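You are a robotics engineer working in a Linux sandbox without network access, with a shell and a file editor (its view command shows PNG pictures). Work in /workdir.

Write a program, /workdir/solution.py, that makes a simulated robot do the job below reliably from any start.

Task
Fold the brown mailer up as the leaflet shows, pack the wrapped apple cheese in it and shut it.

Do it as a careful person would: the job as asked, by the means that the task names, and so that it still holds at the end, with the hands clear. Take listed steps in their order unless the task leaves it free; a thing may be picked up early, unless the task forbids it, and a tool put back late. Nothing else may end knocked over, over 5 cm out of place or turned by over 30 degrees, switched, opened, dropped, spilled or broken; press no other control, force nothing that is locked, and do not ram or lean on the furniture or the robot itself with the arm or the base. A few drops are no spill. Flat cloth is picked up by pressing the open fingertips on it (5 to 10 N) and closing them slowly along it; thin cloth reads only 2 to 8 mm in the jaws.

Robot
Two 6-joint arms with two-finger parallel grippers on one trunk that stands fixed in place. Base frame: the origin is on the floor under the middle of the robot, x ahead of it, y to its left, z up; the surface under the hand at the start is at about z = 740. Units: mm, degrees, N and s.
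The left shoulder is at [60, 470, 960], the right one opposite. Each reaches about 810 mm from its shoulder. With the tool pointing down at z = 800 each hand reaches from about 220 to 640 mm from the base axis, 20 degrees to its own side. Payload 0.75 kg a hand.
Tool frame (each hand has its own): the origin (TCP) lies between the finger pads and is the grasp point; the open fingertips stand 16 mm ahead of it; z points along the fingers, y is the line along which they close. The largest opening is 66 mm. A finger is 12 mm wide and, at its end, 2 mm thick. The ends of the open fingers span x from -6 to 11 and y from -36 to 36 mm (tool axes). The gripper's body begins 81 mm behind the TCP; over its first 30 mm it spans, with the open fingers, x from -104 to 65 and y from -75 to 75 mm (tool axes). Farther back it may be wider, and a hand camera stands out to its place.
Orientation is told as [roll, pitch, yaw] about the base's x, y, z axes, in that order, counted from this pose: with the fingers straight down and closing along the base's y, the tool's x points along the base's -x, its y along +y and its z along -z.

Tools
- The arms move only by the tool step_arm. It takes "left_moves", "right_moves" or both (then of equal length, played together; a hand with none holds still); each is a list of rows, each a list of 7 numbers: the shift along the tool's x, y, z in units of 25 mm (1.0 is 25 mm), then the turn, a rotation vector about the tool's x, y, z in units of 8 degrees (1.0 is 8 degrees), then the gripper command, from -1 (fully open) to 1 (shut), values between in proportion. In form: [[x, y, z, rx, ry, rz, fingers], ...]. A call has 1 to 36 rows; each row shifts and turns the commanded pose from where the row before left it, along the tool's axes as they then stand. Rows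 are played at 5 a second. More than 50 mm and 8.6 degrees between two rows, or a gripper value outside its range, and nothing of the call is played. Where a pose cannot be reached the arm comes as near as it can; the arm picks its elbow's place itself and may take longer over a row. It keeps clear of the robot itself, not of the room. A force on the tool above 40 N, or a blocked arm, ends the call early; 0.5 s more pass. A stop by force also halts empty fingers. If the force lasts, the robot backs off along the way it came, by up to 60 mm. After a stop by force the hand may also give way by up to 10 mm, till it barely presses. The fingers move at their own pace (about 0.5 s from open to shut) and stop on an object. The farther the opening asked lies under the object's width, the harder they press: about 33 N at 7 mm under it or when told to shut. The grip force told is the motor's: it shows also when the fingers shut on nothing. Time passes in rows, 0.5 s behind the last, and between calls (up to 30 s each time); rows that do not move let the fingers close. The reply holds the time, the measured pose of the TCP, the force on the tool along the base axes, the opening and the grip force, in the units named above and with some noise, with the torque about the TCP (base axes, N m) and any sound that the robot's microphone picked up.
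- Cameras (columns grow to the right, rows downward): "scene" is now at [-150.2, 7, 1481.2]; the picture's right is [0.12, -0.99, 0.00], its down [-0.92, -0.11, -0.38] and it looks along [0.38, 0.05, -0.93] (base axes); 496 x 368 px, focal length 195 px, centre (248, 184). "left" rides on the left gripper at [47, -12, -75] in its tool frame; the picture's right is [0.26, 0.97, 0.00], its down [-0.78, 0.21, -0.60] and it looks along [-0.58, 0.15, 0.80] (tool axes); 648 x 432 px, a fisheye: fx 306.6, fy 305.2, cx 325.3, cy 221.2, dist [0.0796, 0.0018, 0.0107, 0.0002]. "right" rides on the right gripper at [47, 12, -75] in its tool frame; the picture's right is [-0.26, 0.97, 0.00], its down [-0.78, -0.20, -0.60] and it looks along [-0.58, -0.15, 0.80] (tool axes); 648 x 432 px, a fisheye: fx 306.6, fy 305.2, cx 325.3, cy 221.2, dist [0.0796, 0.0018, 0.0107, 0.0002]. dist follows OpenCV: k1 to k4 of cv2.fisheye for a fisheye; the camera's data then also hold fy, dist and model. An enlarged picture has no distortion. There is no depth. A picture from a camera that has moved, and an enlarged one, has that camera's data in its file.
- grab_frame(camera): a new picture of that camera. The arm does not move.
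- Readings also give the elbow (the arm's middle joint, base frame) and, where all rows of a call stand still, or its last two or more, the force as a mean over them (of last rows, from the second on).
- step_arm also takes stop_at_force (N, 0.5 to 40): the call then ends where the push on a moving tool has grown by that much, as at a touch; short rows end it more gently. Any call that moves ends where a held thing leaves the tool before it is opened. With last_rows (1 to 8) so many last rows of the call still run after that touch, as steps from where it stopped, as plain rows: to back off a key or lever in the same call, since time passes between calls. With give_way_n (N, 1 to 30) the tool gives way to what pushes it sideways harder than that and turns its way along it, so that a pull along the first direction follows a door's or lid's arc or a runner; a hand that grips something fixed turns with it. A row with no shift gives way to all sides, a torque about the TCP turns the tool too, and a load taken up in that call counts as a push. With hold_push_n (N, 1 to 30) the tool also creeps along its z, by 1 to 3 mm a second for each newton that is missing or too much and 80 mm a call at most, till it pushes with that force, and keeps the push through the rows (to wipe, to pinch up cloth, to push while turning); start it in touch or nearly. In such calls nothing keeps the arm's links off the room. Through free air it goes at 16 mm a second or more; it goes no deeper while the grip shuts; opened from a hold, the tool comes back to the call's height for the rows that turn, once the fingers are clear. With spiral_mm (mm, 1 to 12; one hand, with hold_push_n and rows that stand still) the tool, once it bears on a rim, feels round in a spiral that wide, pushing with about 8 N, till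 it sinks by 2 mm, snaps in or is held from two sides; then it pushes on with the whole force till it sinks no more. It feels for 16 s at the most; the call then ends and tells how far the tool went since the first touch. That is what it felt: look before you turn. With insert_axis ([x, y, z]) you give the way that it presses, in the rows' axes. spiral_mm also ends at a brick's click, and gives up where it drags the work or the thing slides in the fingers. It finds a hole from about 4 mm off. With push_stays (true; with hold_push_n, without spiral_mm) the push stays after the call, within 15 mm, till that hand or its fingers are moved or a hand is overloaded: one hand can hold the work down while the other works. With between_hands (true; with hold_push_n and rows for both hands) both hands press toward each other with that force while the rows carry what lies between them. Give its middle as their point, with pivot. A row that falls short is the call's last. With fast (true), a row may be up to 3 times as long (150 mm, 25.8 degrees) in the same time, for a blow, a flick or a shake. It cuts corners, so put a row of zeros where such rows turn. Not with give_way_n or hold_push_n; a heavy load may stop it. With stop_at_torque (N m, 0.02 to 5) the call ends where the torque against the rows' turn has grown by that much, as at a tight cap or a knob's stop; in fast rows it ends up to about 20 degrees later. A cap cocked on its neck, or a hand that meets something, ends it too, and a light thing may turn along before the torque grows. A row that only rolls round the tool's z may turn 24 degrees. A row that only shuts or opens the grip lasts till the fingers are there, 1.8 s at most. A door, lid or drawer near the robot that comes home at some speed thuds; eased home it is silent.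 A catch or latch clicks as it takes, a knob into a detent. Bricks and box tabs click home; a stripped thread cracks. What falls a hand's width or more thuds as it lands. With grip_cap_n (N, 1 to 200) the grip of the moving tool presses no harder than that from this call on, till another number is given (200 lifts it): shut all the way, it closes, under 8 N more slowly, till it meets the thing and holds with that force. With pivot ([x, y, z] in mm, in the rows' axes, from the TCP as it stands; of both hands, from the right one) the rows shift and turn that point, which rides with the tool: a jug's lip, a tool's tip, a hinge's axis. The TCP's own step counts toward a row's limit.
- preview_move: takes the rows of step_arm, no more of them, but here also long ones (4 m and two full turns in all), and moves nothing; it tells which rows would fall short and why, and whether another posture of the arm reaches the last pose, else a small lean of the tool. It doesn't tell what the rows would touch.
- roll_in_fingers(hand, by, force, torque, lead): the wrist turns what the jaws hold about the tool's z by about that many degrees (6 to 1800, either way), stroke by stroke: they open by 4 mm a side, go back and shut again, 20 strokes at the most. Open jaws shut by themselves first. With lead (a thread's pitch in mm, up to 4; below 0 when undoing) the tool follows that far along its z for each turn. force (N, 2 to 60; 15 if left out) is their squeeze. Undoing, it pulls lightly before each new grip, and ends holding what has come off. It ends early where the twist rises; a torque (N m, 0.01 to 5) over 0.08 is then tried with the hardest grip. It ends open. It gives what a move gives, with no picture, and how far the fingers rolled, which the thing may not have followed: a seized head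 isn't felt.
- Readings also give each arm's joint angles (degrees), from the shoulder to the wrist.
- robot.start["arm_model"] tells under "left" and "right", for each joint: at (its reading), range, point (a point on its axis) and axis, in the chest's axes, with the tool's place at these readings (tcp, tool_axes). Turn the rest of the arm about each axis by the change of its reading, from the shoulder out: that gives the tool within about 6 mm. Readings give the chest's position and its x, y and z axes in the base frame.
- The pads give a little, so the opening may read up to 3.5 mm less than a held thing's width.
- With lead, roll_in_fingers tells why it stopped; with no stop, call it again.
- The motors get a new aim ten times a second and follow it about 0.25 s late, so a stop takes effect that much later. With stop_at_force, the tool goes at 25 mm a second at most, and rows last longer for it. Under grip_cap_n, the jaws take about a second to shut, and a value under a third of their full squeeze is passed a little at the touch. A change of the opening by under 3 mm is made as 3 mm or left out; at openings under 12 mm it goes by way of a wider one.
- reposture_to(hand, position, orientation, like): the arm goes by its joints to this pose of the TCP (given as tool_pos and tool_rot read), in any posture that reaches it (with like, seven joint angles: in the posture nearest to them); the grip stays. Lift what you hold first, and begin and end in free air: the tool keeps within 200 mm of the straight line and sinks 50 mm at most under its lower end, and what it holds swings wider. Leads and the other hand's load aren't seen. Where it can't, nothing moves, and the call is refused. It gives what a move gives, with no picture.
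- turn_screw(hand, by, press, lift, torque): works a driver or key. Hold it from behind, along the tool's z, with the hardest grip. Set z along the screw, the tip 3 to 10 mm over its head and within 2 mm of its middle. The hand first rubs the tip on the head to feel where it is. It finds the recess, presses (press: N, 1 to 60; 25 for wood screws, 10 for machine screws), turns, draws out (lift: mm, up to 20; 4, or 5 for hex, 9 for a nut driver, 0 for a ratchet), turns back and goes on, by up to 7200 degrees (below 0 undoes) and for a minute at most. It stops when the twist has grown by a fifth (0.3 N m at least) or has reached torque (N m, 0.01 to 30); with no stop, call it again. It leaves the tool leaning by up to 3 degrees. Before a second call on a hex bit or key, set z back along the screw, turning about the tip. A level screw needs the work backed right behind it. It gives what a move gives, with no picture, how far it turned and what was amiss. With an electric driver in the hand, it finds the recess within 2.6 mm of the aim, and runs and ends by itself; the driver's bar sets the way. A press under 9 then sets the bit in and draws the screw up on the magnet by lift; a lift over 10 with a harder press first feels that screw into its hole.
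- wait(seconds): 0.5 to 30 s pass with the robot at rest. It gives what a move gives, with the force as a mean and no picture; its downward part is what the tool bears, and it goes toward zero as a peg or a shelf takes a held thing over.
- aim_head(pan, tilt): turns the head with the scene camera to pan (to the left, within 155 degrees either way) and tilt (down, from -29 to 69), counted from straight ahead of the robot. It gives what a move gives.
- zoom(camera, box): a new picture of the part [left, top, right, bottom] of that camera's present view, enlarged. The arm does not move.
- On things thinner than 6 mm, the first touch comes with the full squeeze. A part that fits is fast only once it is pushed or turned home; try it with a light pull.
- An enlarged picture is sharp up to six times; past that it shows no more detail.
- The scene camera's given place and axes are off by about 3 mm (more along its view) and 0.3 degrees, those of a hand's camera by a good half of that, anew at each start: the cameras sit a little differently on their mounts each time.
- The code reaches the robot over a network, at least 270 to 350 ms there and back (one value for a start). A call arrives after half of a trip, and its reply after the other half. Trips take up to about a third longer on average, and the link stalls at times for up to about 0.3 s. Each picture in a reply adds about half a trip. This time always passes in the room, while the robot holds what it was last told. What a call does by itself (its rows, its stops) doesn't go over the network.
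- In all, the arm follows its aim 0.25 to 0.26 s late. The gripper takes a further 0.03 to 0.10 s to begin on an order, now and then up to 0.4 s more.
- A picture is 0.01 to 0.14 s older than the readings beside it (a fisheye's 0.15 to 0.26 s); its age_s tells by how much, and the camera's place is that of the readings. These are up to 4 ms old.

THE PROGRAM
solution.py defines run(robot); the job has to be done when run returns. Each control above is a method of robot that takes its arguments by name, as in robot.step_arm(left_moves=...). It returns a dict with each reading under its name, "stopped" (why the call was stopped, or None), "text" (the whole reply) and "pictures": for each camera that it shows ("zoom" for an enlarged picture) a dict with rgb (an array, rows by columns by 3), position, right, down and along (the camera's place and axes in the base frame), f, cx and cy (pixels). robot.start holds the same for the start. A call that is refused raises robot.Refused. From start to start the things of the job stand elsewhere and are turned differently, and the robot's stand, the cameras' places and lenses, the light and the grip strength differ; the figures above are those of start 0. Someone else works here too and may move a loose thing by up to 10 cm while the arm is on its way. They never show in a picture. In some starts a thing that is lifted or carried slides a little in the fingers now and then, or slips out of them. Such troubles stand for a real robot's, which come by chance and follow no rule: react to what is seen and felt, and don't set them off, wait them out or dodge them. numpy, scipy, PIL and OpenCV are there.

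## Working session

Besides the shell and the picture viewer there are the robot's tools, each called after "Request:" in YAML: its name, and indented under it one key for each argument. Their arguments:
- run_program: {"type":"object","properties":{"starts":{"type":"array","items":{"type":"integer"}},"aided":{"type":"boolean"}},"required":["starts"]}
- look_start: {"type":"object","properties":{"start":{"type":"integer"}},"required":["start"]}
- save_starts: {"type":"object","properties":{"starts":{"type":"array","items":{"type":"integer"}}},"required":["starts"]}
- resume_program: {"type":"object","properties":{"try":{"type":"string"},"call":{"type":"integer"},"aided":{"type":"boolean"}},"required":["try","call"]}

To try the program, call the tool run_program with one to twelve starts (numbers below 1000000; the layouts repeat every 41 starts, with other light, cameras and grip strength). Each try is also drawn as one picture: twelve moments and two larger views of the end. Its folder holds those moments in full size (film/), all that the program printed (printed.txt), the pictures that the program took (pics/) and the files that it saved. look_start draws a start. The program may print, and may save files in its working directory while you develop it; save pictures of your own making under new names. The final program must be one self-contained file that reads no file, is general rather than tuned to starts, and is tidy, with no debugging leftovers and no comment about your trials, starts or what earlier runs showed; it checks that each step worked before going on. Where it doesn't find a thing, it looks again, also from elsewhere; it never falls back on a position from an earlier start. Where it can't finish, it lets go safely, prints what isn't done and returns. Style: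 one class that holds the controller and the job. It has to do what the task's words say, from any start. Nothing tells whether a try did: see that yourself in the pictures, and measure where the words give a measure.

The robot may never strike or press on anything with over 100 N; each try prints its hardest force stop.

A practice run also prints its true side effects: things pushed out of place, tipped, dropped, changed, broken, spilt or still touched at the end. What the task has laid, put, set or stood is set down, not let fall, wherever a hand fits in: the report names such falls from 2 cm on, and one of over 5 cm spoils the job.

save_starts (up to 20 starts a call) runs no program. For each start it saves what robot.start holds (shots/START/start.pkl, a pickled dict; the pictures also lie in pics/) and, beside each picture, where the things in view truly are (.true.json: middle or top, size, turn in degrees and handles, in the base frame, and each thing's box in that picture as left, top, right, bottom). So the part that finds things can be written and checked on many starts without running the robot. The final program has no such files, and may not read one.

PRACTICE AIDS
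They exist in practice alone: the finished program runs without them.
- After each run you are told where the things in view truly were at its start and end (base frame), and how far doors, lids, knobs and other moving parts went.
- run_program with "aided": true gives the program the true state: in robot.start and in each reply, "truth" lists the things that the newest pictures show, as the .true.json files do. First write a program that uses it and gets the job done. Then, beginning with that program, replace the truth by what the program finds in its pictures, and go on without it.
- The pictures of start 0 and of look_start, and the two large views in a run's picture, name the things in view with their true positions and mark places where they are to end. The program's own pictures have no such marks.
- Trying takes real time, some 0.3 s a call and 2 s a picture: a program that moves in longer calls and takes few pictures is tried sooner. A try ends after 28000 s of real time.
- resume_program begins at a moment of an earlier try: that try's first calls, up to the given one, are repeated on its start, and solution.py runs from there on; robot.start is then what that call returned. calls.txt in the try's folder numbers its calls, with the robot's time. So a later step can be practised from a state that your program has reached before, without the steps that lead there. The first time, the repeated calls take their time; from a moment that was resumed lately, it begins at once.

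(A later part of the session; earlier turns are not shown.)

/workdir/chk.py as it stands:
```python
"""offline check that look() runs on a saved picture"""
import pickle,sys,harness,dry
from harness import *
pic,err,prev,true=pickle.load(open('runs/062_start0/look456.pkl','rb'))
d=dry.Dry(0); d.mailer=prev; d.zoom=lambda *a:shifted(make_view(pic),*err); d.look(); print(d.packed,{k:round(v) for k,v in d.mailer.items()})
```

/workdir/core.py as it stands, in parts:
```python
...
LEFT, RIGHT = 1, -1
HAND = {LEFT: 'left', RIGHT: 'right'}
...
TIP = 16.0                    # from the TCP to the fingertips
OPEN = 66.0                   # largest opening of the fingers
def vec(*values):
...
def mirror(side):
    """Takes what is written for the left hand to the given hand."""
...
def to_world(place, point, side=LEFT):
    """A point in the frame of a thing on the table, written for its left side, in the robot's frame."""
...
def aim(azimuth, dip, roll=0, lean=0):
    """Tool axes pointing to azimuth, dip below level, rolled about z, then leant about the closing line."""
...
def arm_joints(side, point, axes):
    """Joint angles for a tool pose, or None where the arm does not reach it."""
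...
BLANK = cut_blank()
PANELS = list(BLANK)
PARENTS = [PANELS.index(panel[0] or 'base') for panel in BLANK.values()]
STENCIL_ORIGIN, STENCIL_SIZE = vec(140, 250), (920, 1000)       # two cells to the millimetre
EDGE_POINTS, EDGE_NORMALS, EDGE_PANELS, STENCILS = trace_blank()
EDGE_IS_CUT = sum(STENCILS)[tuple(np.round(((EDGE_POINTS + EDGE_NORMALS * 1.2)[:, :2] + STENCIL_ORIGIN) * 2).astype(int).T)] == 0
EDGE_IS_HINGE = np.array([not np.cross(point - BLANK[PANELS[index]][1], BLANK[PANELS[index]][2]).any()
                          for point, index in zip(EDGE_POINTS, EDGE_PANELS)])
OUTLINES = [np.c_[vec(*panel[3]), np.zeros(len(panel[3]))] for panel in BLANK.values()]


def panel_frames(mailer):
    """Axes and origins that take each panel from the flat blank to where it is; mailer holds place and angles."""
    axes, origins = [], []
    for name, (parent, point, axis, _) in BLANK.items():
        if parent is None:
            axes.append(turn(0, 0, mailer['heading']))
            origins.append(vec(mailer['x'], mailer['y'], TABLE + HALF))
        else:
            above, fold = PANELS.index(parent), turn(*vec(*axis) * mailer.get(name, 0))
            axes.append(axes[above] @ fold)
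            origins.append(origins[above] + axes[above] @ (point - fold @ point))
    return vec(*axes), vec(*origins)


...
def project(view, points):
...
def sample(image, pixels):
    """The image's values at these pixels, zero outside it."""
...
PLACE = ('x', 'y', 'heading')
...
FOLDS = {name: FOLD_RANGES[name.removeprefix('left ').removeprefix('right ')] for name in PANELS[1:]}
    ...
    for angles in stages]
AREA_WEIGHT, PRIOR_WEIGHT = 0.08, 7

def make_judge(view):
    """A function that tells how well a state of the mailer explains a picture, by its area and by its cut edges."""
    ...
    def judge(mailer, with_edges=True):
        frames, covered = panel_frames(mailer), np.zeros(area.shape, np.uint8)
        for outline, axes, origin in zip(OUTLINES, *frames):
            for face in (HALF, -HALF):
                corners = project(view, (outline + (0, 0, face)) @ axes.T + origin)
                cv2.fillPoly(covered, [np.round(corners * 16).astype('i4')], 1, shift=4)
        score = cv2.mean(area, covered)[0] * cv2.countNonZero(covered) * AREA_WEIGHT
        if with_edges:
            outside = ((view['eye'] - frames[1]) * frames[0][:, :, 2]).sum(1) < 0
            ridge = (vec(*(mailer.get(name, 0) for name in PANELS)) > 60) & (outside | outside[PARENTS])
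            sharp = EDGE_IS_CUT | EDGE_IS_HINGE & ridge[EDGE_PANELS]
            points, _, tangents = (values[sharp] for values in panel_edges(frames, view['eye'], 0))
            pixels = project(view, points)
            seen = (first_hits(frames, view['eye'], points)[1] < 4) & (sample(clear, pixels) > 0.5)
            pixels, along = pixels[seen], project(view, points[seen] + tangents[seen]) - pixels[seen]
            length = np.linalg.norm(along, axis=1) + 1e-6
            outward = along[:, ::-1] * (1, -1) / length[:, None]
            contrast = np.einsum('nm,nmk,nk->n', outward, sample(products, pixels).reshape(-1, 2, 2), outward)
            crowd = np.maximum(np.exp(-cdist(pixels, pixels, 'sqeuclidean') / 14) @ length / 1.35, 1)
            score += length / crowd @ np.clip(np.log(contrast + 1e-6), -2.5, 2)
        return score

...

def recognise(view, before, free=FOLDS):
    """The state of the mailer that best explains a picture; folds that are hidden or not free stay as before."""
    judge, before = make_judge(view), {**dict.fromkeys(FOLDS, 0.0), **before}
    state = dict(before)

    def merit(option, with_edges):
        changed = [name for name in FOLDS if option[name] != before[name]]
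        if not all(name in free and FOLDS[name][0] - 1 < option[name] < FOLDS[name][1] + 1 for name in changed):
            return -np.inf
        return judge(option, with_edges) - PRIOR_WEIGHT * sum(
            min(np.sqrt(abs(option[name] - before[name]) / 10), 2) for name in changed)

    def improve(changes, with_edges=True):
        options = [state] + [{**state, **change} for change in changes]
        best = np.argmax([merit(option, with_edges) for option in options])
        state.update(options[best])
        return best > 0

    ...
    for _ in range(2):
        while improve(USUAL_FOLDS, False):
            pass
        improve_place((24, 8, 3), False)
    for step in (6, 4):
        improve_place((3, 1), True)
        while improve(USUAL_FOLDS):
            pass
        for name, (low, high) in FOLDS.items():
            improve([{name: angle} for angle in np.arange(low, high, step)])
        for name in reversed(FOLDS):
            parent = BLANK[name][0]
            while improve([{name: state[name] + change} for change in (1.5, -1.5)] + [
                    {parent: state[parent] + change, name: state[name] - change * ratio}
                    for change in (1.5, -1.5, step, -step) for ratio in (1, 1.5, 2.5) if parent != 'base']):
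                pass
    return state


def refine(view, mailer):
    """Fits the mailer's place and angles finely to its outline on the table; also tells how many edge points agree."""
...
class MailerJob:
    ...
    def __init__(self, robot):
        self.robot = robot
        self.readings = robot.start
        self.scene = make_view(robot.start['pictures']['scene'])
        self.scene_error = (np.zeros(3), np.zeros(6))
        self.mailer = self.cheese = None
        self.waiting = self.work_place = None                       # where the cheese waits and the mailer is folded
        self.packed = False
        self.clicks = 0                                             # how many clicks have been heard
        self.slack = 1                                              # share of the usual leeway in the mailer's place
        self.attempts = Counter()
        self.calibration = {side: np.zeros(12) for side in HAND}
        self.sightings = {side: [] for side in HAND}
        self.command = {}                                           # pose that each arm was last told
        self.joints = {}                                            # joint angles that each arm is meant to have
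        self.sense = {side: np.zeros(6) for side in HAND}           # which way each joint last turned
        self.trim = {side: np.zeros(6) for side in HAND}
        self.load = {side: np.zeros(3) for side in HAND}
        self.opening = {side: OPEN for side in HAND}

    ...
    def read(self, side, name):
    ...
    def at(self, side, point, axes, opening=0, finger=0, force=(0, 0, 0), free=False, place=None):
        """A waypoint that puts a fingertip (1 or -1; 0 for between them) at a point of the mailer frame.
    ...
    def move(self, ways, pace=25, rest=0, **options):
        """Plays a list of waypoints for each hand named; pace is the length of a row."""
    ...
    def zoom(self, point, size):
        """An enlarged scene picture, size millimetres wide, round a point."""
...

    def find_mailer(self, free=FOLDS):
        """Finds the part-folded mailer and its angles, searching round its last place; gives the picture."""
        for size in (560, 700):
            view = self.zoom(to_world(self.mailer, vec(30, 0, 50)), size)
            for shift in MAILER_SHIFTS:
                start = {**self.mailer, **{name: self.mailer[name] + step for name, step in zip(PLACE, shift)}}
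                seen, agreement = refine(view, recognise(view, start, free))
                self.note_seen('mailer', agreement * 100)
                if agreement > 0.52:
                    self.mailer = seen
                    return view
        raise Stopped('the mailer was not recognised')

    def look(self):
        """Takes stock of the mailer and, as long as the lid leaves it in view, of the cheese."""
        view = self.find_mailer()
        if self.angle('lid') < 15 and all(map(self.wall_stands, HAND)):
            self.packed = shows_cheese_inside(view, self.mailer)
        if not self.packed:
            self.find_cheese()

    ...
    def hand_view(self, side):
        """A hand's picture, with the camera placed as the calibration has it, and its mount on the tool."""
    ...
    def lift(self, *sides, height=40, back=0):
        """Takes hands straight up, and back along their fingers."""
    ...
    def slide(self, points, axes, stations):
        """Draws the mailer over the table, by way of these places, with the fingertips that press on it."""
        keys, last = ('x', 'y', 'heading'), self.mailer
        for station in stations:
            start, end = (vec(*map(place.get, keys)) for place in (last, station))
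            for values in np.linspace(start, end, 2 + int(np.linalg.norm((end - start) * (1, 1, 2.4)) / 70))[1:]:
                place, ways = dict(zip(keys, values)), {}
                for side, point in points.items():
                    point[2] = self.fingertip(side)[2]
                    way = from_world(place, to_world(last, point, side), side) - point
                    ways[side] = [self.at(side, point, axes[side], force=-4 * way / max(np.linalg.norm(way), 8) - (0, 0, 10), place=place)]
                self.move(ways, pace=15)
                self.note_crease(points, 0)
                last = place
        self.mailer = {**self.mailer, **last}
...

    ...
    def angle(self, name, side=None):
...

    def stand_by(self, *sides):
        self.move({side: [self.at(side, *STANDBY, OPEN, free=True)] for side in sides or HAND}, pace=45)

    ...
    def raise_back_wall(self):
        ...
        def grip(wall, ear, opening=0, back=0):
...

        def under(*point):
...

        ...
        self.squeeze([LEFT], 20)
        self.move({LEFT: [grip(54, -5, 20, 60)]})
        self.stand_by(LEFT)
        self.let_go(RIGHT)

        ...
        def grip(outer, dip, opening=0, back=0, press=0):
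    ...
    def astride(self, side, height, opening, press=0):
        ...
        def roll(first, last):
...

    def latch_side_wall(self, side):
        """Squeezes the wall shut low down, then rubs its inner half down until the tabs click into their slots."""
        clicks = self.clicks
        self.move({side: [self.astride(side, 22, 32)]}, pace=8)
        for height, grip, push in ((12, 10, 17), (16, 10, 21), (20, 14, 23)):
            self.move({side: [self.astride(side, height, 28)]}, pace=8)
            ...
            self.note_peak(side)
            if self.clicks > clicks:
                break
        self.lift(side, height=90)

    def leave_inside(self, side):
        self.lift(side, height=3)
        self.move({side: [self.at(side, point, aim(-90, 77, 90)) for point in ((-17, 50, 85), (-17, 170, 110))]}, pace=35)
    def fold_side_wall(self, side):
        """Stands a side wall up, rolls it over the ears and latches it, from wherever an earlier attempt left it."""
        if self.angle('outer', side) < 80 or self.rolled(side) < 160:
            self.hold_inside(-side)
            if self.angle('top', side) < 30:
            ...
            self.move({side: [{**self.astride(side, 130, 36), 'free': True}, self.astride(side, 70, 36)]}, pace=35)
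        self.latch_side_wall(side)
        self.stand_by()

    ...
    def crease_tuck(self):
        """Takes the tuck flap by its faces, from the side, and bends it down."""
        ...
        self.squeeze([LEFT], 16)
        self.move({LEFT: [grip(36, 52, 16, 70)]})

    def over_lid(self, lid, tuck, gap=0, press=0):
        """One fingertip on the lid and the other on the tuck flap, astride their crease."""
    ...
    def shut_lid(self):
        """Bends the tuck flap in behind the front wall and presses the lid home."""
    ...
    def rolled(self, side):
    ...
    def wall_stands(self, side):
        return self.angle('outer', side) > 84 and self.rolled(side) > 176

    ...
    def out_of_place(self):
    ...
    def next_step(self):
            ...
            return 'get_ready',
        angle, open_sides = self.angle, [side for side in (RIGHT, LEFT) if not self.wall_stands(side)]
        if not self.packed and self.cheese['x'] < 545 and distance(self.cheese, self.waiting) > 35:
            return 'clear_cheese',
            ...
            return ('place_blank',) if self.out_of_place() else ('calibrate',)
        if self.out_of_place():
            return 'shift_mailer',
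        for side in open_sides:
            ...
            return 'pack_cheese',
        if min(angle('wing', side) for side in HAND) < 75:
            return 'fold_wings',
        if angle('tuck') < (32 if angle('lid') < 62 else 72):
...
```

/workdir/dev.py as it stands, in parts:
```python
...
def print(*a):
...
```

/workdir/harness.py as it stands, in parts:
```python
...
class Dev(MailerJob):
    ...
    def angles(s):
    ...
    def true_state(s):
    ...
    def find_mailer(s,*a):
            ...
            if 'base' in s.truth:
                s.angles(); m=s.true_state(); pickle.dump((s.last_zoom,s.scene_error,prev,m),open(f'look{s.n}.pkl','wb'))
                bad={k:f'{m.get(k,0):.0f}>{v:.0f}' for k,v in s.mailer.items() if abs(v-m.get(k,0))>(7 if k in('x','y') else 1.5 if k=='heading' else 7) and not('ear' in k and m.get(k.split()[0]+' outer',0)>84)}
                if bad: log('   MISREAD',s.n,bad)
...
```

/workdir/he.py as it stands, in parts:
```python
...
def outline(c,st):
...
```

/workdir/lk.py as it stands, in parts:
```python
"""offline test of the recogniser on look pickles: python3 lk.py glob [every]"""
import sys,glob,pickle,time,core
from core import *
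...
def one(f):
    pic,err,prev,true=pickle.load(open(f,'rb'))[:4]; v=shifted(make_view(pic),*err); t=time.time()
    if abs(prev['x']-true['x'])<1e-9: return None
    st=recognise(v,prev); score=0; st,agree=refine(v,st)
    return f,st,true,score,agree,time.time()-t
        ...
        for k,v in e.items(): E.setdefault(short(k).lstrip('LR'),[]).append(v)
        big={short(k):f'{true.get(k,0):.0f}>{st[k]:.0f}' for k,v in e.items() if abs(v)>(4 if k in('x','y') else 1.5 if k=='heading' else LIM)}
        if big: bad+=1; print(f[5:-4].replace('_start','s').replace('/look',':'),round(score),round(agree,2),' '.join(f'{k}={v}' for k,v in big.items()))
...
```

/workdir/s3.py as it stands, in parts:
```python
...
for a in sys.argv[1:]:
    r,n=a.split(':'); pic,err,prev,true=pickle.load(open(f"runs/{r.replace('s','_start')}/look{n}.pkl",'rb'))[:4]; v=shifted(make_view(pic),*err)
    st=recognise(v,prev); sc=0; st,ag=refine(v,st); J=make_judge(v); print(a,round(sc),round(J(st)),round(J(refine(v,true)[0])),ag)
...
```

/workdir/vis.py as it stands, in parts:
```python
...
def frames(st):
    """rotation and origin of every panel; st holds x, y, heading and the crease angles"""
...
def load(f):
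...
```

```bash
cd /workdir && python3 - <<'E'
s=open('core.py').read()
def rep(a,b,n=1):
    global s
    assert s.count(a)==n,(s.count(a),a)
    s=s.replace(a,b)
rep("""        for name in reversed(FOLDS):
            parent""","""        if state['lid'] > 10:
            improve([{'lid': lid, 'tuck': tuck} for lid in np.arange(step, 94, 3) for tuck in np.arange(step - 4, 95, 9)])
        for name in reversed(FOLDS):
            parent""")
rep("""                    ways[side] = [self.at(side, point, axes[side], force=-4 * way / max(np.linalg.norm(way), 8) - (0, 0, 10), place=place)]
""","""                    force = -5 * way / max(np.linalg.norm(way), 8) - (0, 0, 10)
                    ways[side] = [self.at(side, point, axes[side], force=force, place=stage) for stage in (last, place)]
""")
rep("""        self.packed = False
""","""        self.latched = set()                                        # sides whose tabs have clicked home
        self.packed = False
""")
rep("""        clicks = self.clicks
        self.move({side: [self.astride(side, 22, 32)]}, pace=8)
""","""        self.move({side: [self.astride(side, 22, 32)]}, pace=8)
""")
rep("def latch_side_wall(self, side):","def latch_side_wall(self, side, clicks):")
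rep("""            if self.clicks > clicks:
                break
        self.lift(side, height=90)
""","""            if self.clicks > clicks:
                self.latched.add(side)
                self.expect(side, outer=90, top=81, inner=99)
                break
        self.lift(side, height=90)
""")
rep("""        if self.angle('outer', side) < 80 or self.rolled(side) < 160:
""","""        clicks = self.clicks
        if not self.wall_stands(side):
""")
rep("        self.latch_side_wall(side)\n","        self.latch_side_wall(side, clicks)\n")
rep("self.angle('outer', side) > 84 and self.rolled(side) > 176","self.angle('outer', side) > 80 and self.rolled(side) > 160")
rep('''    def stand_by(self, *sides):''','''    def expect(self, side=None, **angles):
        """Notes the angles that a step should have left; the next look starts from them."""
        self.mailer = {**self.mailer, **{f'{HAND[side]} {name}' if side else name: angles[name] for name in angles}}

    def stand_by(self, *sides):''')
rep("""        self.move({LEFT: [grip(54, -5, 20, 60)]})
""","""        self.move({LEFT: [grip(54, -5, 20, 60)]})
        self.expect(LEFT, **{'back ear': 0})
""")
rep("""        self.move({LEFT: [grip(36, 52, 16, 70)]})
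""","""        self.move({LEFT: [grip(36, 52, 16, 70)]})
        self.expect(lid=38, tuck=48)
""")
rep("""        angle, open_sides = self.angle, [side for side in (RIGHT, LEFT) if not self.wall_stands(side)]
""","""        angle, wings = self.angle, min(self.angle('wing', side) for side in HAND)
        open_sides = [side for side in (RIGHT, LEFT) if not self.wall_stands(side)
                      or side not in self.latched and self.attempts['fold_side_wall', side] < 2]
""")
rep("""        if self.out_of_place():
            return 'shift_mailer',""","""        if self.out_of_place() and not 25 < wings < 75:
            return 'shift_mailer',""")
rep("        if min(angle('wing', side) for side in HAND) < 75:\n","        if wings < 75:\n")
open('core.py','w').write(s)
h=open('harness.py').read()
h=h.replace("""                bad={k:""","""                if not hasattr(s,'bias'): s.bias={k:s.mailer[k]-m[k] for k in'xy'}
                m={**m,**{k:m[k]+s.bias[k] for k in'xy'}}
                bad={k:""").replace("(7 if k in('x','y') else 1.5 if k=='heading' else 7)","(3 if k in('x','y') else 1.5 if k=='heading' else 12 if 'wing' in k or 'ear' in k or 'top' in k or 'inner' in k else 6)")
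open('harness.py','w').write(h)
l=open('lk.py').read()
l=l.replace("    st=recognise","    if os.environ.get('X') and prev.get('tuck',0)<20 and 40<true['tuck']<55 and true['lid']<45: prev={**prev,'lid':38,'tuck':48}\n    st=recognise").replace("import sys,","import os,sys,").replace("(4 if k in('x','y')","(10 if k in('x','y')")
open('lk.py','w').write(l)
E
export OMP_NUM_THREADS=1; L='067_start12/look5[4-8]*,067_start12/look6[04]*,062_start0/look4[7-9]*,062_start0/look5*,05[2-7]*/look4[1-9]*'; python3 lk.py "$L" 1 5; X=1 python3 lk.py '067_start12/look557*,062_start0/look481*,054*/look431*' 1 3
```

```text
052s39:433 0 0.89 tuck=40>24 Ltop=85>80 Lin=94>99
052s39:446 0 0.83 f=90>98 lid=52>92 tuck=66>100 Ltop=95>85 Lin=84>94 LW=-5>72 Rtop=95>13 Rin=85>94 RW=-5>65
053s39:420 0 0.89 b=88>83 lid=32>40 tuck=1>99
054s39:431 0 0.85 tuck=48>84
054s39:449 0 0.94 f=91>120 tuck=39>72
055s39:455 0 0.96 tuck=43>48
062s0:470 0 0.91 f=88>96 tuck=0>99
062s0:481 0 0.88 tuck=48>60
067s12:548 0 0.84 Rtop=81>73 RW=86>97
067s12:557 0 0.9 lid=40>63 tuck=47>98 Rtop=81>73 RW=87>96
067s12:571 0 0.92 Ltop=81>75 Rtop=94>66 Rin=85>104
067s12:586 0 0.93 Ltop=87>75 Lin=92>100 Rtop=95>66 Rin=85>100
067s12:607 0 0.78 f=91>53 tuck=50>43 Ltop=88>82 Lin=91>100 Rtop=94>64 Rin=86>100
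067s12:646 0 0.94 Ltop=93>82 Lin=86>98 Rtop=95>80 Rin=85>100
20 looks 14 flagged; time 8.1 10.1 [0.78 0.83 0.84 0.89 0.91]
f -0.1/10.1 b -0.2/3.1 lid 0.4/9.4 tuck 0.8/55.6 fE 0.0/0.0 bE 0.0/0.0 out -0.5/1.1 top -1.3/16.2 in 0.9/12.3 W 0.0/3.1 x -0.9/1.3 y 0.1/7.4 heading 0.0/0.7
062s0:481 0 0.87 LW=87>90
067s12:557 0 0.9 b=91>88 lid=40>63 tuck=47>98 Ltop=81>76 Rtop=81>73 Rin=99>104 RW=87>96
3 looks 2 flagged; time 7.1 7.3 [0.83 0.83 0.83 0.85 0.87]
f -0.2/0.6 b -1.1/2.6 lid 1.7/19.1 tuck -0.2/40.7 fE 0.0/0.0 bE 0.0/0.0 out -0.8/1.1 top -0.9/5.9 in 0.8/3.5 W -0.8/6.3 x -0.6/1.3 y 1.2/5.2 heading -0.2/0.6
```

```bash
cd /workdir && python3 - <<'E'
s=open('core.py').read()
def rep(a,b,n=1):
    global s
    assert s.count(a)==n,(s.count(a),a)
    s=s.replace(a,b)
rep("""            ridge = (vec(*(mailer.get(name, 0) for name in PANELS)) > 60) & (outside | outside[PARENTS])
""","""            ridge = (outside != outside[PARENTS]) | outside & (vec(*(mailer.get(name, 0) for name in PANELS)) > 60)
""")
rep("""            sharp = EDGE_IS_CUT | EDGE_IS_HINGE & ridge[EDGE_PANELS]
""","""            for index in (PANELS.index('lid'), PANELS.index('tuck')):
                if outside[index] and mailer.get('lid', 0) < 70:
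                    face = project(view, FACE_POINTS[index] @ frames[0][index].T + frames[1][index])
                    shade = np.log(sample(view['light'], face) + 1)
                    score -= (SHADE_WEIGHT * cv2.contourArea(cv2.convexHull(face.astype('f4')))
                              * np.mean(abs(shade - np.median(shade)) > 0.15))
            sharp = EDGE_IS_CUT | EDGE_IS_HINGE & ridge[EDGE_PANELS]
""")
rep("""

def panel_frames(mailer):""","""FACE_POINTS = [np.linspace(0.2 * outline.mean(0) + 0.8 * outline, outline.mean(0), 1)[0] for outline in OUTLINES]
FACE_POINTS = [np.stack(np.meshgrid(*(np.linspace(low + 4, high - 4, 12) for low, high in zip(outline.min(0)[:2], outline.max(0)[:2] * 1)), 0), -1).reshape(-1, 3) * (1, 0.85, 1) for outline in OUTLINES]


def panel_frames(mailer):""")
rep("AREA_WEIGHT, PRIOR_WEIGHT = 0.08, 7","import os\nAREA_WEIGHT, PRIOR_WEIGHT, SHADE_WEIGHT = 0.08, 7, float(os.environ.get('SW',0.08))")
rep("""        if state['lid'] > 10:
            improve([{'lid': lid, 'tuck': tuck} for lid in np.arange(step, 94, 3) for tuck in np.arange(step - 4, 95, 9)])
""","")
rep("""        if not all(name in free and""","""        if option['tuck'] > 45 + 0.55 * option['lid'] > before['tuck'] - 99 and 'tuck' in changed:
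            return -np.inf
        if not all(name in free and""")
open('core.py','w').write(s)
E
export OMP_NUM_THREADS=1; L='067_start12/look5[4-8]*,067_start12/look6[04]*,062_start0/look4[7-9]*,062_start0/look5*,05[2-7]*/look4[1-9]*'; for w in 0 0.08; do SW=$w python3 lk.py "$L" 1 5 | sed -E 's/ [LR](top|in)=[-0-9>]+//g' | grep = ; echo; done
```

```text
052s39:433 0 0.8 tuck=40>20
052s39:446 0 0.93 tuck=66>42
053s39:420 0 0.89 tuck=1>32 RW=86>99
054s39:449 0 0.95 f=91>62 tuck=39>48
055s39:455 0 0.96 tuck=43>48
062s0:470 0 0.84 f=88>95 RW=86>98
062s0:504 0 0.95 lid=91>54 tuck=89>60
067s12:548 0 0.84 RW=86>97
067s12:557 0 0.94 lid=40>45 tuck=47>39 RW=87>98
067s12:571 0 0.78 lid=16>22 tuck=44>17 LW=61>53 RW=52>46
067s12:586 0 0.86 tuck=50>20
067s12:607 0 0.67 f=91>53 tuck=50>14 LW=58>48
067s12:646 0 0.88 lid=24>31 tuck=49>17

052s39:433 0 0.8 tuck=40>20
052s39:446 0 0.84 f=90>98 lid=52>92 tuck=66>95 LW=-5>72 RW=-5>65
053s39:420 0 0.84 lid=32>39 tuck=1>-5 RW=86>99
054s39:449 0 0.95 f=91>62 tuck=39>48
055s39:455 0 0.96 tuck=43>48
062s0:470 0 0.84 f=88>95 RW=86>98
062s0:504 0 0.95 lid=91>54 tuck=89>60
067s12:548 0 0.84 RW=86>97
067s12:557 0 0.86 f=89>82 lid=40>89 tuck=47>80 RW=87>96
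067s12:571 0 0.78 lid=16>22 tuck=44>17 LW=61>53 RW=52>46
067s12:586 0 0.86 tuck=50>20
067s12:607 0 0.67 f=91>53 tuck=50>14 LW=58>48
067s12:646 0 0.88 lid=24>31 tuck=49>17
```

```bash
cd /workdir && python3 - <<'E'
import re
s=open('core.py').read()
a=s.index("            for index in (PANELS.index('lid')"); b=s.index("            sharp = EDGE_IS_CUT")
s=s[:a]+s[b:]
s=re.sub(r"FACE_POINTS = .*\n","",s)
s=s.replace("import os\nAREA_WEIGHT, PRIOR_WEIGHT, SHADE_WEIGHT = 0.08, 7, float(os.environ.get('SW',0.08))","AREA_WEIGHT, PRIOR_WEIGHT = 0.08, 7")
s=s.replace("""        if option['tuck'] > 45 + 0.55 * option['lid'] > before['tuck'] - 99 and 'tuck' in changed:
            return -np.inf
""","")
s=s.replace("for panel in BLANK.values()]\ndef panel_frames","for panel in BLANK.values()]\n\n\ndef panel_frames").replace("for panel in BLANK.values()]\n\ndef panel_frames","for panel in BLANK.values()]\n\n\ndef panel_frames")
open('core.py','w').write(s)
from core import *
for x in (380,400,420):
  m={'x':x,'y':10,'heading':0}
  for P,A in (((0,200,230),aim(-90,85)),((0,215,200),aim(-90,80)),((0,200,230),aim(-90,62,-90))):
    fr=mirror(RIGHT); T=fr@A@fr; print(x,P,arm_joints(RIGHT,to_world(m,vec(*P),RIGHT)-T[:,2]*TIP,T))
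E
cat > solution.py <<'E'
import sys; sys.path.insert(0,'/workdir')
from harness import *
@guard
def run(robot):
    d=Dev(robot,'067_start12'); d.latched={1,-1}; d.bias={'x':-1,'y':-6}
    def views(tag):
        d.stand_by()
        z=d.zoom(to_world(d.mailer, vec(30, 0, 50)), 560); d.angles(); m=d.true_state(); out=[z]
        out.append(d.hand_view(RIGHT)[0])
        d.move({RIGHT:[d.at(RIGHT,(0,215,200),aim(-90,80),OPEN,free=True)]},pace=45)
        out.append(d.hand_view(RIGHT)[0]); d.stand_by(RIGHT)
        pickle.dump((out,d.mailer,m),open(f'mv_{tag}.pkl','wb'))
        d.mailer={**m,'x':m['x']-1,'y':m['y']-6}
    views('wings'); d.crease_tuck(); views('tuck'); d.shut_lid(); views('shut')
E
```

```text
380 (0, 200, 230) [ 39.22216049  11.48668334  89.47856622   3.99196657  75.90120006
 -51.64469558]
380 (0, 215, 200) [ 35.41362651   9.30076924  98.92678621   8.89825979  66.19561315
 -57.78692765]
380 (0, 200, 230) [ 29.17899596   4.18084476 104.13717173  28.14341838  60.34409322
  17.48553188]
400 (0, 200, 230) [ 37.53187146  14.46387801  85.23220521   4.06301581  77.28402809
 -53.25831798]
400 (0, 215, 200) [ 33.79028945  12.2484145   94.79333622   8.97971903  67.60740464
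 -59.24808195]
400 (0, 200, 230) [ 27.72430783   7.31683235 100.01581799  28.11577001  61.86597495
  16.62119861]
420 (0, 200, 230) [ 35.96211463  17.58860141  80.62624314   4.12289748  78.87216302
 -54.73103146]
420 (0, 215, 200) [ 32.29365112  15.29705838  90.37124789   9.03478093  69.18874047
 -60.54233649]
420 (0, 200, 230) [26.39776344 10.51745403 95.63686371 28.02614625 63.50343509 15.98369812]
```

Request:
resume_program:
  try: "067_start12"
  call: 549
  aided: true

```text
start 12: the program ran to its end; ended at 1190 s after 44 calls; force stops 1, the hardest at 40 N; side effects: none; picture: runs/068_start12/film.png
truly, at the start (base frame, mm): brown mailer middle [252.0, 242.0, 741.0], turned -106.0 degrees; wrapped apple cheese middle [256.0, -131.0, 756.0], turned -86.0 degrees; brown mailer inside top [256.0, 241.0, 743.0], turned -106.0 degrees; brown mailer right back ear middle [306.0, 98.0, 741.0], turned to 0.0 degrees (shut 90.0, open 0.0); brown mailer right inner wall middle [196.0, 51.0, 741.0], turned to 0.0 degrees (shut 90.0, open 0.0); brown mailer right wall top middle [206.0, 84.0, 741.0], turned to 0.0 degrees (shut 90.0, open 0.0); brown mailer right outer wall middle [215.0, 117.0, 741.0], turned to 0.0 degrees (shut 90.0, open 0.0); brown mailer right lid wing middle [399.0, 84.0, 741.0], turned to 0.0 degrees (shut 90.0, open 0.0); brown mailer back wall middle [341.0, 216.0, 741.0], turned to -0.0 degrees (shut 90.0, open 0.0); brown mailer lid middle [429.0, 190.0, 741.0], turned to 0.0 degrees (shut 90.0, open 0.0); brown mailer left wall top middle [298.0, 400.0, 741.0], turned to 0.0 degrees (shut 90.0, open 0.0); brown mailer left outer wall middle [288.0, 366.0, 741.0], turned to 0.0 degrees (shut 90.0, open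 0.0); brown mailer left inner wall middle [308.0, 433.0, 741.0], turned to 0.0 degrees (shut 90.0, open 0.0); brown mailer front wall middle [163.0, 268.0, 741.0], turned to 0.0 degrees (shut 90.0, open 0.0); brown mailer left front ear middle [198.0, 385.0, 741.0], turned to -0.0 degrees (shut 90.0, open 0.0); brown mailer tuck flap middle [513.0, 165.0, 741.0], turned to 0.0 degrees (shut 90.0, open 0.0)
truly, at the end (base frame, mm): brown mailer middle [402.0, 22.0, 741.0], turned -92.0 degrees; wrapped apple cheese middle [402.0, 29.0, 759.0], turned -1.0 degrees; brown mailer inside top [406.0, 22.0, 743.0], turned -92.0 degrees; brown mailer left wall top middle [406.0, 117.0, 805.0], turned to 80.8 degrees (shut 90.0, open 0.0); brown mailer right wall top middle [398.0, -73.0, 805.0], turned to 84.5 degrees (shut 90.0, open 0.0); brown mailer left outer wall middle [406.0, 121.0, 773.0], turned to 89.6 degrees (shut 90.0, open 0.0); brown mailer right outer wall middle [398.0, -76.0, 773.0], turned to 89.6 degrees (shut 90.0, open 0.0); brown mailer left front ear middle [371.0, 119.0, 772.0], turned to 89.5 degrees (shut 90.0, open 0.0); brown mailer left inner wall middle [406.0, 113.0, 775.0], turned to 98.4 degrees (shut 90.0, open 0.0); brown mailer right inner wall middle [398.0, -70.0, 774.0], turned to 95.8 degrees (shut 90.0, open 0.0); brown mailer left lid wing middle [406.0, 109.0, 779.0], turned to 89.0 degrees (shut 90.0, open 0.0); brown mailer left back ear middle [439.0, 116.0, 771.0], turned to 89.6 degrees (shut 90.0, open 0.0); brown mailer right back ear middle [431.0, -74.0, 771.0], turned to 89.6 degrees (shut 90.0, open 0.0); brown mailer right lid wing middle [398.0, -66.0, 779.0], turned to 87.9 degrees (shut 90.0, open 0.0); brown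 mailer lid middle [402.0, 22.0, 802.0], turned to 91.0 degrees (shut 90.0, open 0.0); brown mailer tuck flap middle [343.0, 25.0, 772.0], turned to 88.6 degrees (shut 90.0, open 0.0)
truly, parts that move: brown mailer right back ear turns from 90 (shut) to 0 (open) degrees: 0 at the start, -58.3 to 155.4 on the way, 89.6 at the end; brown mailer right inner wall turns from 90 (shut) to 0 (open) degrees: 0 at the start, 0 to 110.1 on the way, 95.8 at the end; brown mailer right wall top turns from 90 (shut) to 0 (open) degrees: 0 at the start, -2.5 to 93.1 on the way, 84.5 at the end; brown mailer right outer wall turns from 90 (shut) to 0 (open) degrees: 0 at the start, -0.1 to 90.4 on the way, 89.6 at the end; brown mailer right lid wing turns from 90 (shut) to 0 (open) degrees: 0 at the start, -0.3 to 89.9 on the way, 87.9 at the end; brown mailer back wall turns from 90 (shut) to 0 (open) degrees: -0 at the start, -0 to 156 on the way, 91.2 at the end; brown mailer lid turns from 90 (shut) to 0 (open) degrees: 0 at the start, -8.2 to 91 on the way, 91 at the end; brown mailer left wall top turns from 90 (shut) to 0 (open) degrees: 0 at the start, -0.9 to 97.7 on the way, 80.8 at the end
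```

```bash
cd /workdir && cut -c1-130 runs/068_start12/log.txt | grep -v ang | tail -16; ls runs/068_start12/pics | tail -12 | tr '\n' ' '; python3 - <<'E'
import glob,numpy as np
from PIL import Image
F=sorted(glob.glob('runs/068_start12/pics/*right.png'))[-6:]
ims=[np.array(Image.open(f).convert('RGB').resize((486,324))) for f in F]
Image.fromarray(np.vstack([np.hstack(ims[0::2]),np.hstack(ims[1::2])])).save('pics/a.png')
E
```

```text
resumed at call 549 1093.1 1093.1
561 l tip [-11.7  65.2 199.1] err [ 2.8 -1.9 -0.1] F [-5.7  4.6  3.1] w 1.8 [-10.2  65.2 200. ]
562 l tip [-39.2  65.3 129.2] err [ 0.7 -1.7  0.1] F [-3.7  1.   4.1] w 2.1 [-40.7  65.4 130.7]
581 r tip [-7.6 94.  65.4] err [-2.5 -0.3 -2.6] F [-0.8 -1.6 20.7] w 0.0 [-7.6 94.  65.4] 22.0
581 l tip [-73.2  36.  123. ] err [2.6 0.1 0.8] F [ 5.8 -3.1 -1.2] w 57.0 [-16.9  28.3 127.9]
582 r tip [-7.1 93.7 65.8] err [-2.  -0.1 -2.2] F [-0.9 -1.9 21. ] w 0.0 [-7.1 93.7 65.8] 21.3
582 l tip [-45.4  35.7  94.8] err [1.3 2.  0.3] F [-0.7 -0.6  4.5] w 42.6 [-18.4  32.3 127.6]
583 r tip [-7.1 93.7 65.8] err [-2.  -0.1 -2.2] F [-1.3 -0.5 20.9] w 0.0 [-7.1 93.7 65.8] 21.5
583 l tip [-49.   34.7  78.6] err [4.8 1.4 4.2] F [-0.5 -0.3 10. ] w 35.2 [-28.9  32.4 107.4]
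584 r tip [-7.1 93.7 65.8] err [-2.  -0.1 -2.2] F [-1.1 -0.6 20.5] w 0.0 [-7.1 93.7 65.8] 22.2
584 l tip [-81.8  36.3  96.7] err [ 0.5  1.1 -4.4] F [-5.4  2.   5.1] w 45.5 [-37.9  30.1  86.2]
585 r tip [-7.3 93.9 64.9] err [-2.2 -0.2 -3.1] F [-0.6 -1.  20.4] w 0.0 [-7.3 93.9 64.9] 22.4
585 l tip [-86.9  33.7  62. ] err [-0.  -1.5  1.8] F [ 2.  -0.5 14.7] w 45.8 [-41.6  27.2  64.7]
627_zoom.json 627_zoom.png 628_right.json 628_right.png 630_right.json 630_right.png 650_zoom.json 650_zoom.png 651_right.json 651_right.png 653_right.json 653_right.png 
```

View /workdir/pics/a.png

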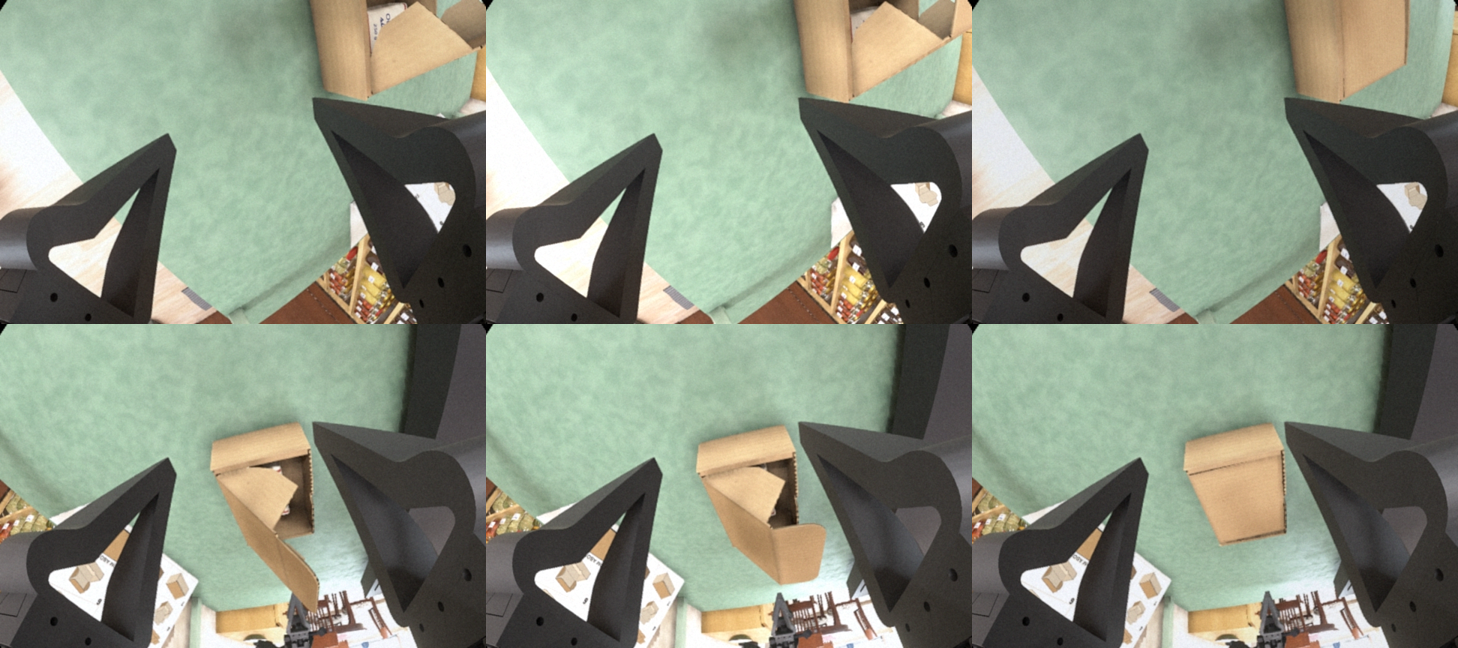

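```bash
cd /workdir && python3 - <<'E'
s=open('core.py').read()
def rep(a,b,n=1):
    global s
    assert s.count(a)==n,(s.count(a),a)
    s=s.replace(a,b)
rep('''def recognise(view, before, free=FOLDS):
    """The state of the mailer that best explains a picture; folds that are hidden or not free stay as before."""
    judge, before = make_judge(view), {**dict.fromkeys(FOLDS, 0.0), **before}
''','''def recognise(views, before, free):
    """The state of the mailer that best explains the pictures; folds that are hidden or not free stay as before."""
    judges, before = [make_judge(view) for view in views], {**dict.fromkeys(FOLDS, 0.0), **before}
''')
rep("""        return judge(option, with_edges) - PRIOR_WEIGHT * sum(
""","""        return sum(judge(option, with_edges) for judge in judges) - PRIOR_WEIGHT * sum(
""")
rep("""        if with_edges:
            outside""","""        if view['fisheye'] is not None:
            return 2 * score
        if with_edges:
            outside""")
rep("""        options = [state] + [{**state, **change} for change in changes]
""","""        options = [state] + [{**state, **{name: change[name] for name in change if name in free or name in PLACE}}
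                             for change in changes]
""")
rep("if not all(name in free and FOLDS[name][0]","if not all(FOLDS[name][0]")
rep("""        for name, (low, high) in FOLDS.items():
            improve([{name: angle} for angle in np.arange(low, high, step)])
        for name in reversed(FOLDS):
""","""        for name in free:
            improve([{name: angle} for angle in np.arange(*FOLDS[name], step)])
        for name in reversed(free):
""")
rep("""OUTLINES = [np.c_[vec(*panel[3]), np.zeros(len(panel[3]))] for panel in BLANK.values()]""",
"""OUTLINES = [np.linspace(corners, np.roll(corners, -1, 0), 3, endpoint=False, axis=1).reshape(-1, 3)
            for corners in (vec(*((x, y, 0) for x, y in panel[3])) for panel in BLANK.values())]""")
rep('''    def find_mailer(self, free=FOLDS):
        """Finds the part-folded mailer and its angles, searching round its last place; gives the picture."""
''','''    def find_mailer(self, free, *other_views):
        """Finds the mailer and the angles of its free folds, searching round its last place; gives the picture."""
''')
rep("recognise(view, start, free)","recognise([view, *other_views], start, free)")
rep("""        view = self.find_mailer()
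        if self.angle('lid')""","""        if self.packed:
            self.stand_by(LEFT)
            self.move({RIGHT: [self.at(RIGHT, (-10, 165, 245), aim(-90, 76), OPEN, free=True)]}, pace=45)
            profile = self.hand_view(RIGHT)[0]
            self.stand_by(RIGHT)
            view = self.find_mailer([name for name in FOLDS if 'front' not in name and 'back' not in name], profile)
        else:
            view = self.find_mailer(list(FOLDS))
        if self.angle('lid')""")
open('core.py','w').write(s)
for f in('lk.py','s3.py'):
    t=open(f).read().replace("recognise(v,prev)","recognise([v]+extra,prev,free)").replace("pic,err,prev,true=pickle.load(open(f,'rb'))[:4];","pic,err,prev,true,free,extra=(*pickle.load(open(f,'rb')),list(FOLDS),[])[:6];").replace("""pic,err,prev,true=pickle.load(open(f"runs/{r.replace('s','_start')}/look{n}.pkl",'rb'))[:4];""","""pic,err,prev,true,free,extra=(*pickle.load(open(f"runs/{r.replace('s','_start')}/look{n}.pkl",'rb')),list(FOLDS),[])[:6];"""); open(f,'w').write(t)
h=open('harness.py').read()
h=h.replace("(s.last_zoom,s.scene_error,prev,m)","(s.last_zoom,s.scene_error,prev,m,a[0],list(a[1:]))")
open('harness.py','w').write(h)
E
cat > t.py <<'E'
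import pickle,time
from core import *
D={t:pickle.load(open(f'runs/068_start12/mv_{t}.pkl','rb')) for t in('wings','tuck','shut')}
free=[name for name in FOLDS if 'front' not in name and 'back' not in name]
sh=lambda m:' '.join(f'{m[k]:.0f}' for k in('x','y','heading','back','lid','tuck','left wing','right wing'))
for t,(V,prev,true) in D.items():
    print(t,'true',sh(true))
    for p in D:
        prev={**D[p][1],'x':D[t][1]['x'],'y':D[t][1]['y']}; t0=time.time()
        st,ag=refine(V[0],recognise([V[0],V[2]],prev,free)); print('   from',sh(prev),'->',sh(st),round(ag,2),round(time.time()-t0,1))
E
OMP_NUM_THREADS=1 python3 t.py
```

```text
wings true 398 20 -2 89 31 0 86 86
   from 397 15 -2 91 32 -0 86 97 -> 397 14 -2 91 32 -1 86 96 0.84 5.7
   from 397 15 -2 89 38 48 86 86 -> 397 14 -2 90 33 -0 85 95 0.85 6.1
   from 397 15 -2 91 38 47 87 87 -> 397 15 -2 91 32 -2 86 87 0.86 5.5
tuck true 402 22 -2 91 38 47 87 87
   from 397 14 -2 91 32 -0 86 97 -> 401 16 -2 91 38 50 86 98 0.83 5.9
   from 397 14 -2 89 38 48 86 86 -> 401 16 -2 89 41 49 86 86 0.83 6.3
   from 397 14 -2 91 38 47 87 87 -> 401 16 -2 91 38 52 87 87 0.83 5.8
shut true 402 22 -2 91 91 89 89 88
   from 401 16 -2 91 32 -0 86 97 -> 401 15 -2 90 89 90 86 96 0.97 6.2
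   from 401 16 -2 89 38 48 86 86 -> 401 16 -3 90 92 86 86 86 0.94 6.2
   from 401 16 -2 91 38 47 87 87 -> 401 16 -3 90 89 90 88 88 0.95 6.1
```

```bash
cd /workdir && cat > solution.py <<'E'
import sys; sys.path.insert(0,'/workdir')
from harness import *
@guard
def run(robot): Dev(robot).run()
E
export OMP_NUM_THREADS=1; python3 dr.py 304 {} 400 | tail -2| cut -c1-170; python3 chk.py | cut -c1-100
```

```text
shut_lid () 113 rows q5min [41. 36.] |q4,q6|max [144.  91.] 
The mailer is folded and shut, with the cheese in it.
   saw 0 {front: 88, back: 88, Lfront ear: 90, Lback ear: 90, Louter: 89, Ltop: 76, Linner: 103, Rfr
True {'front': 88, 'back': 88, 'lid': -1, 'tuck': 0, 'left front ear': 90, 'left back ear': 90, 'lef
```

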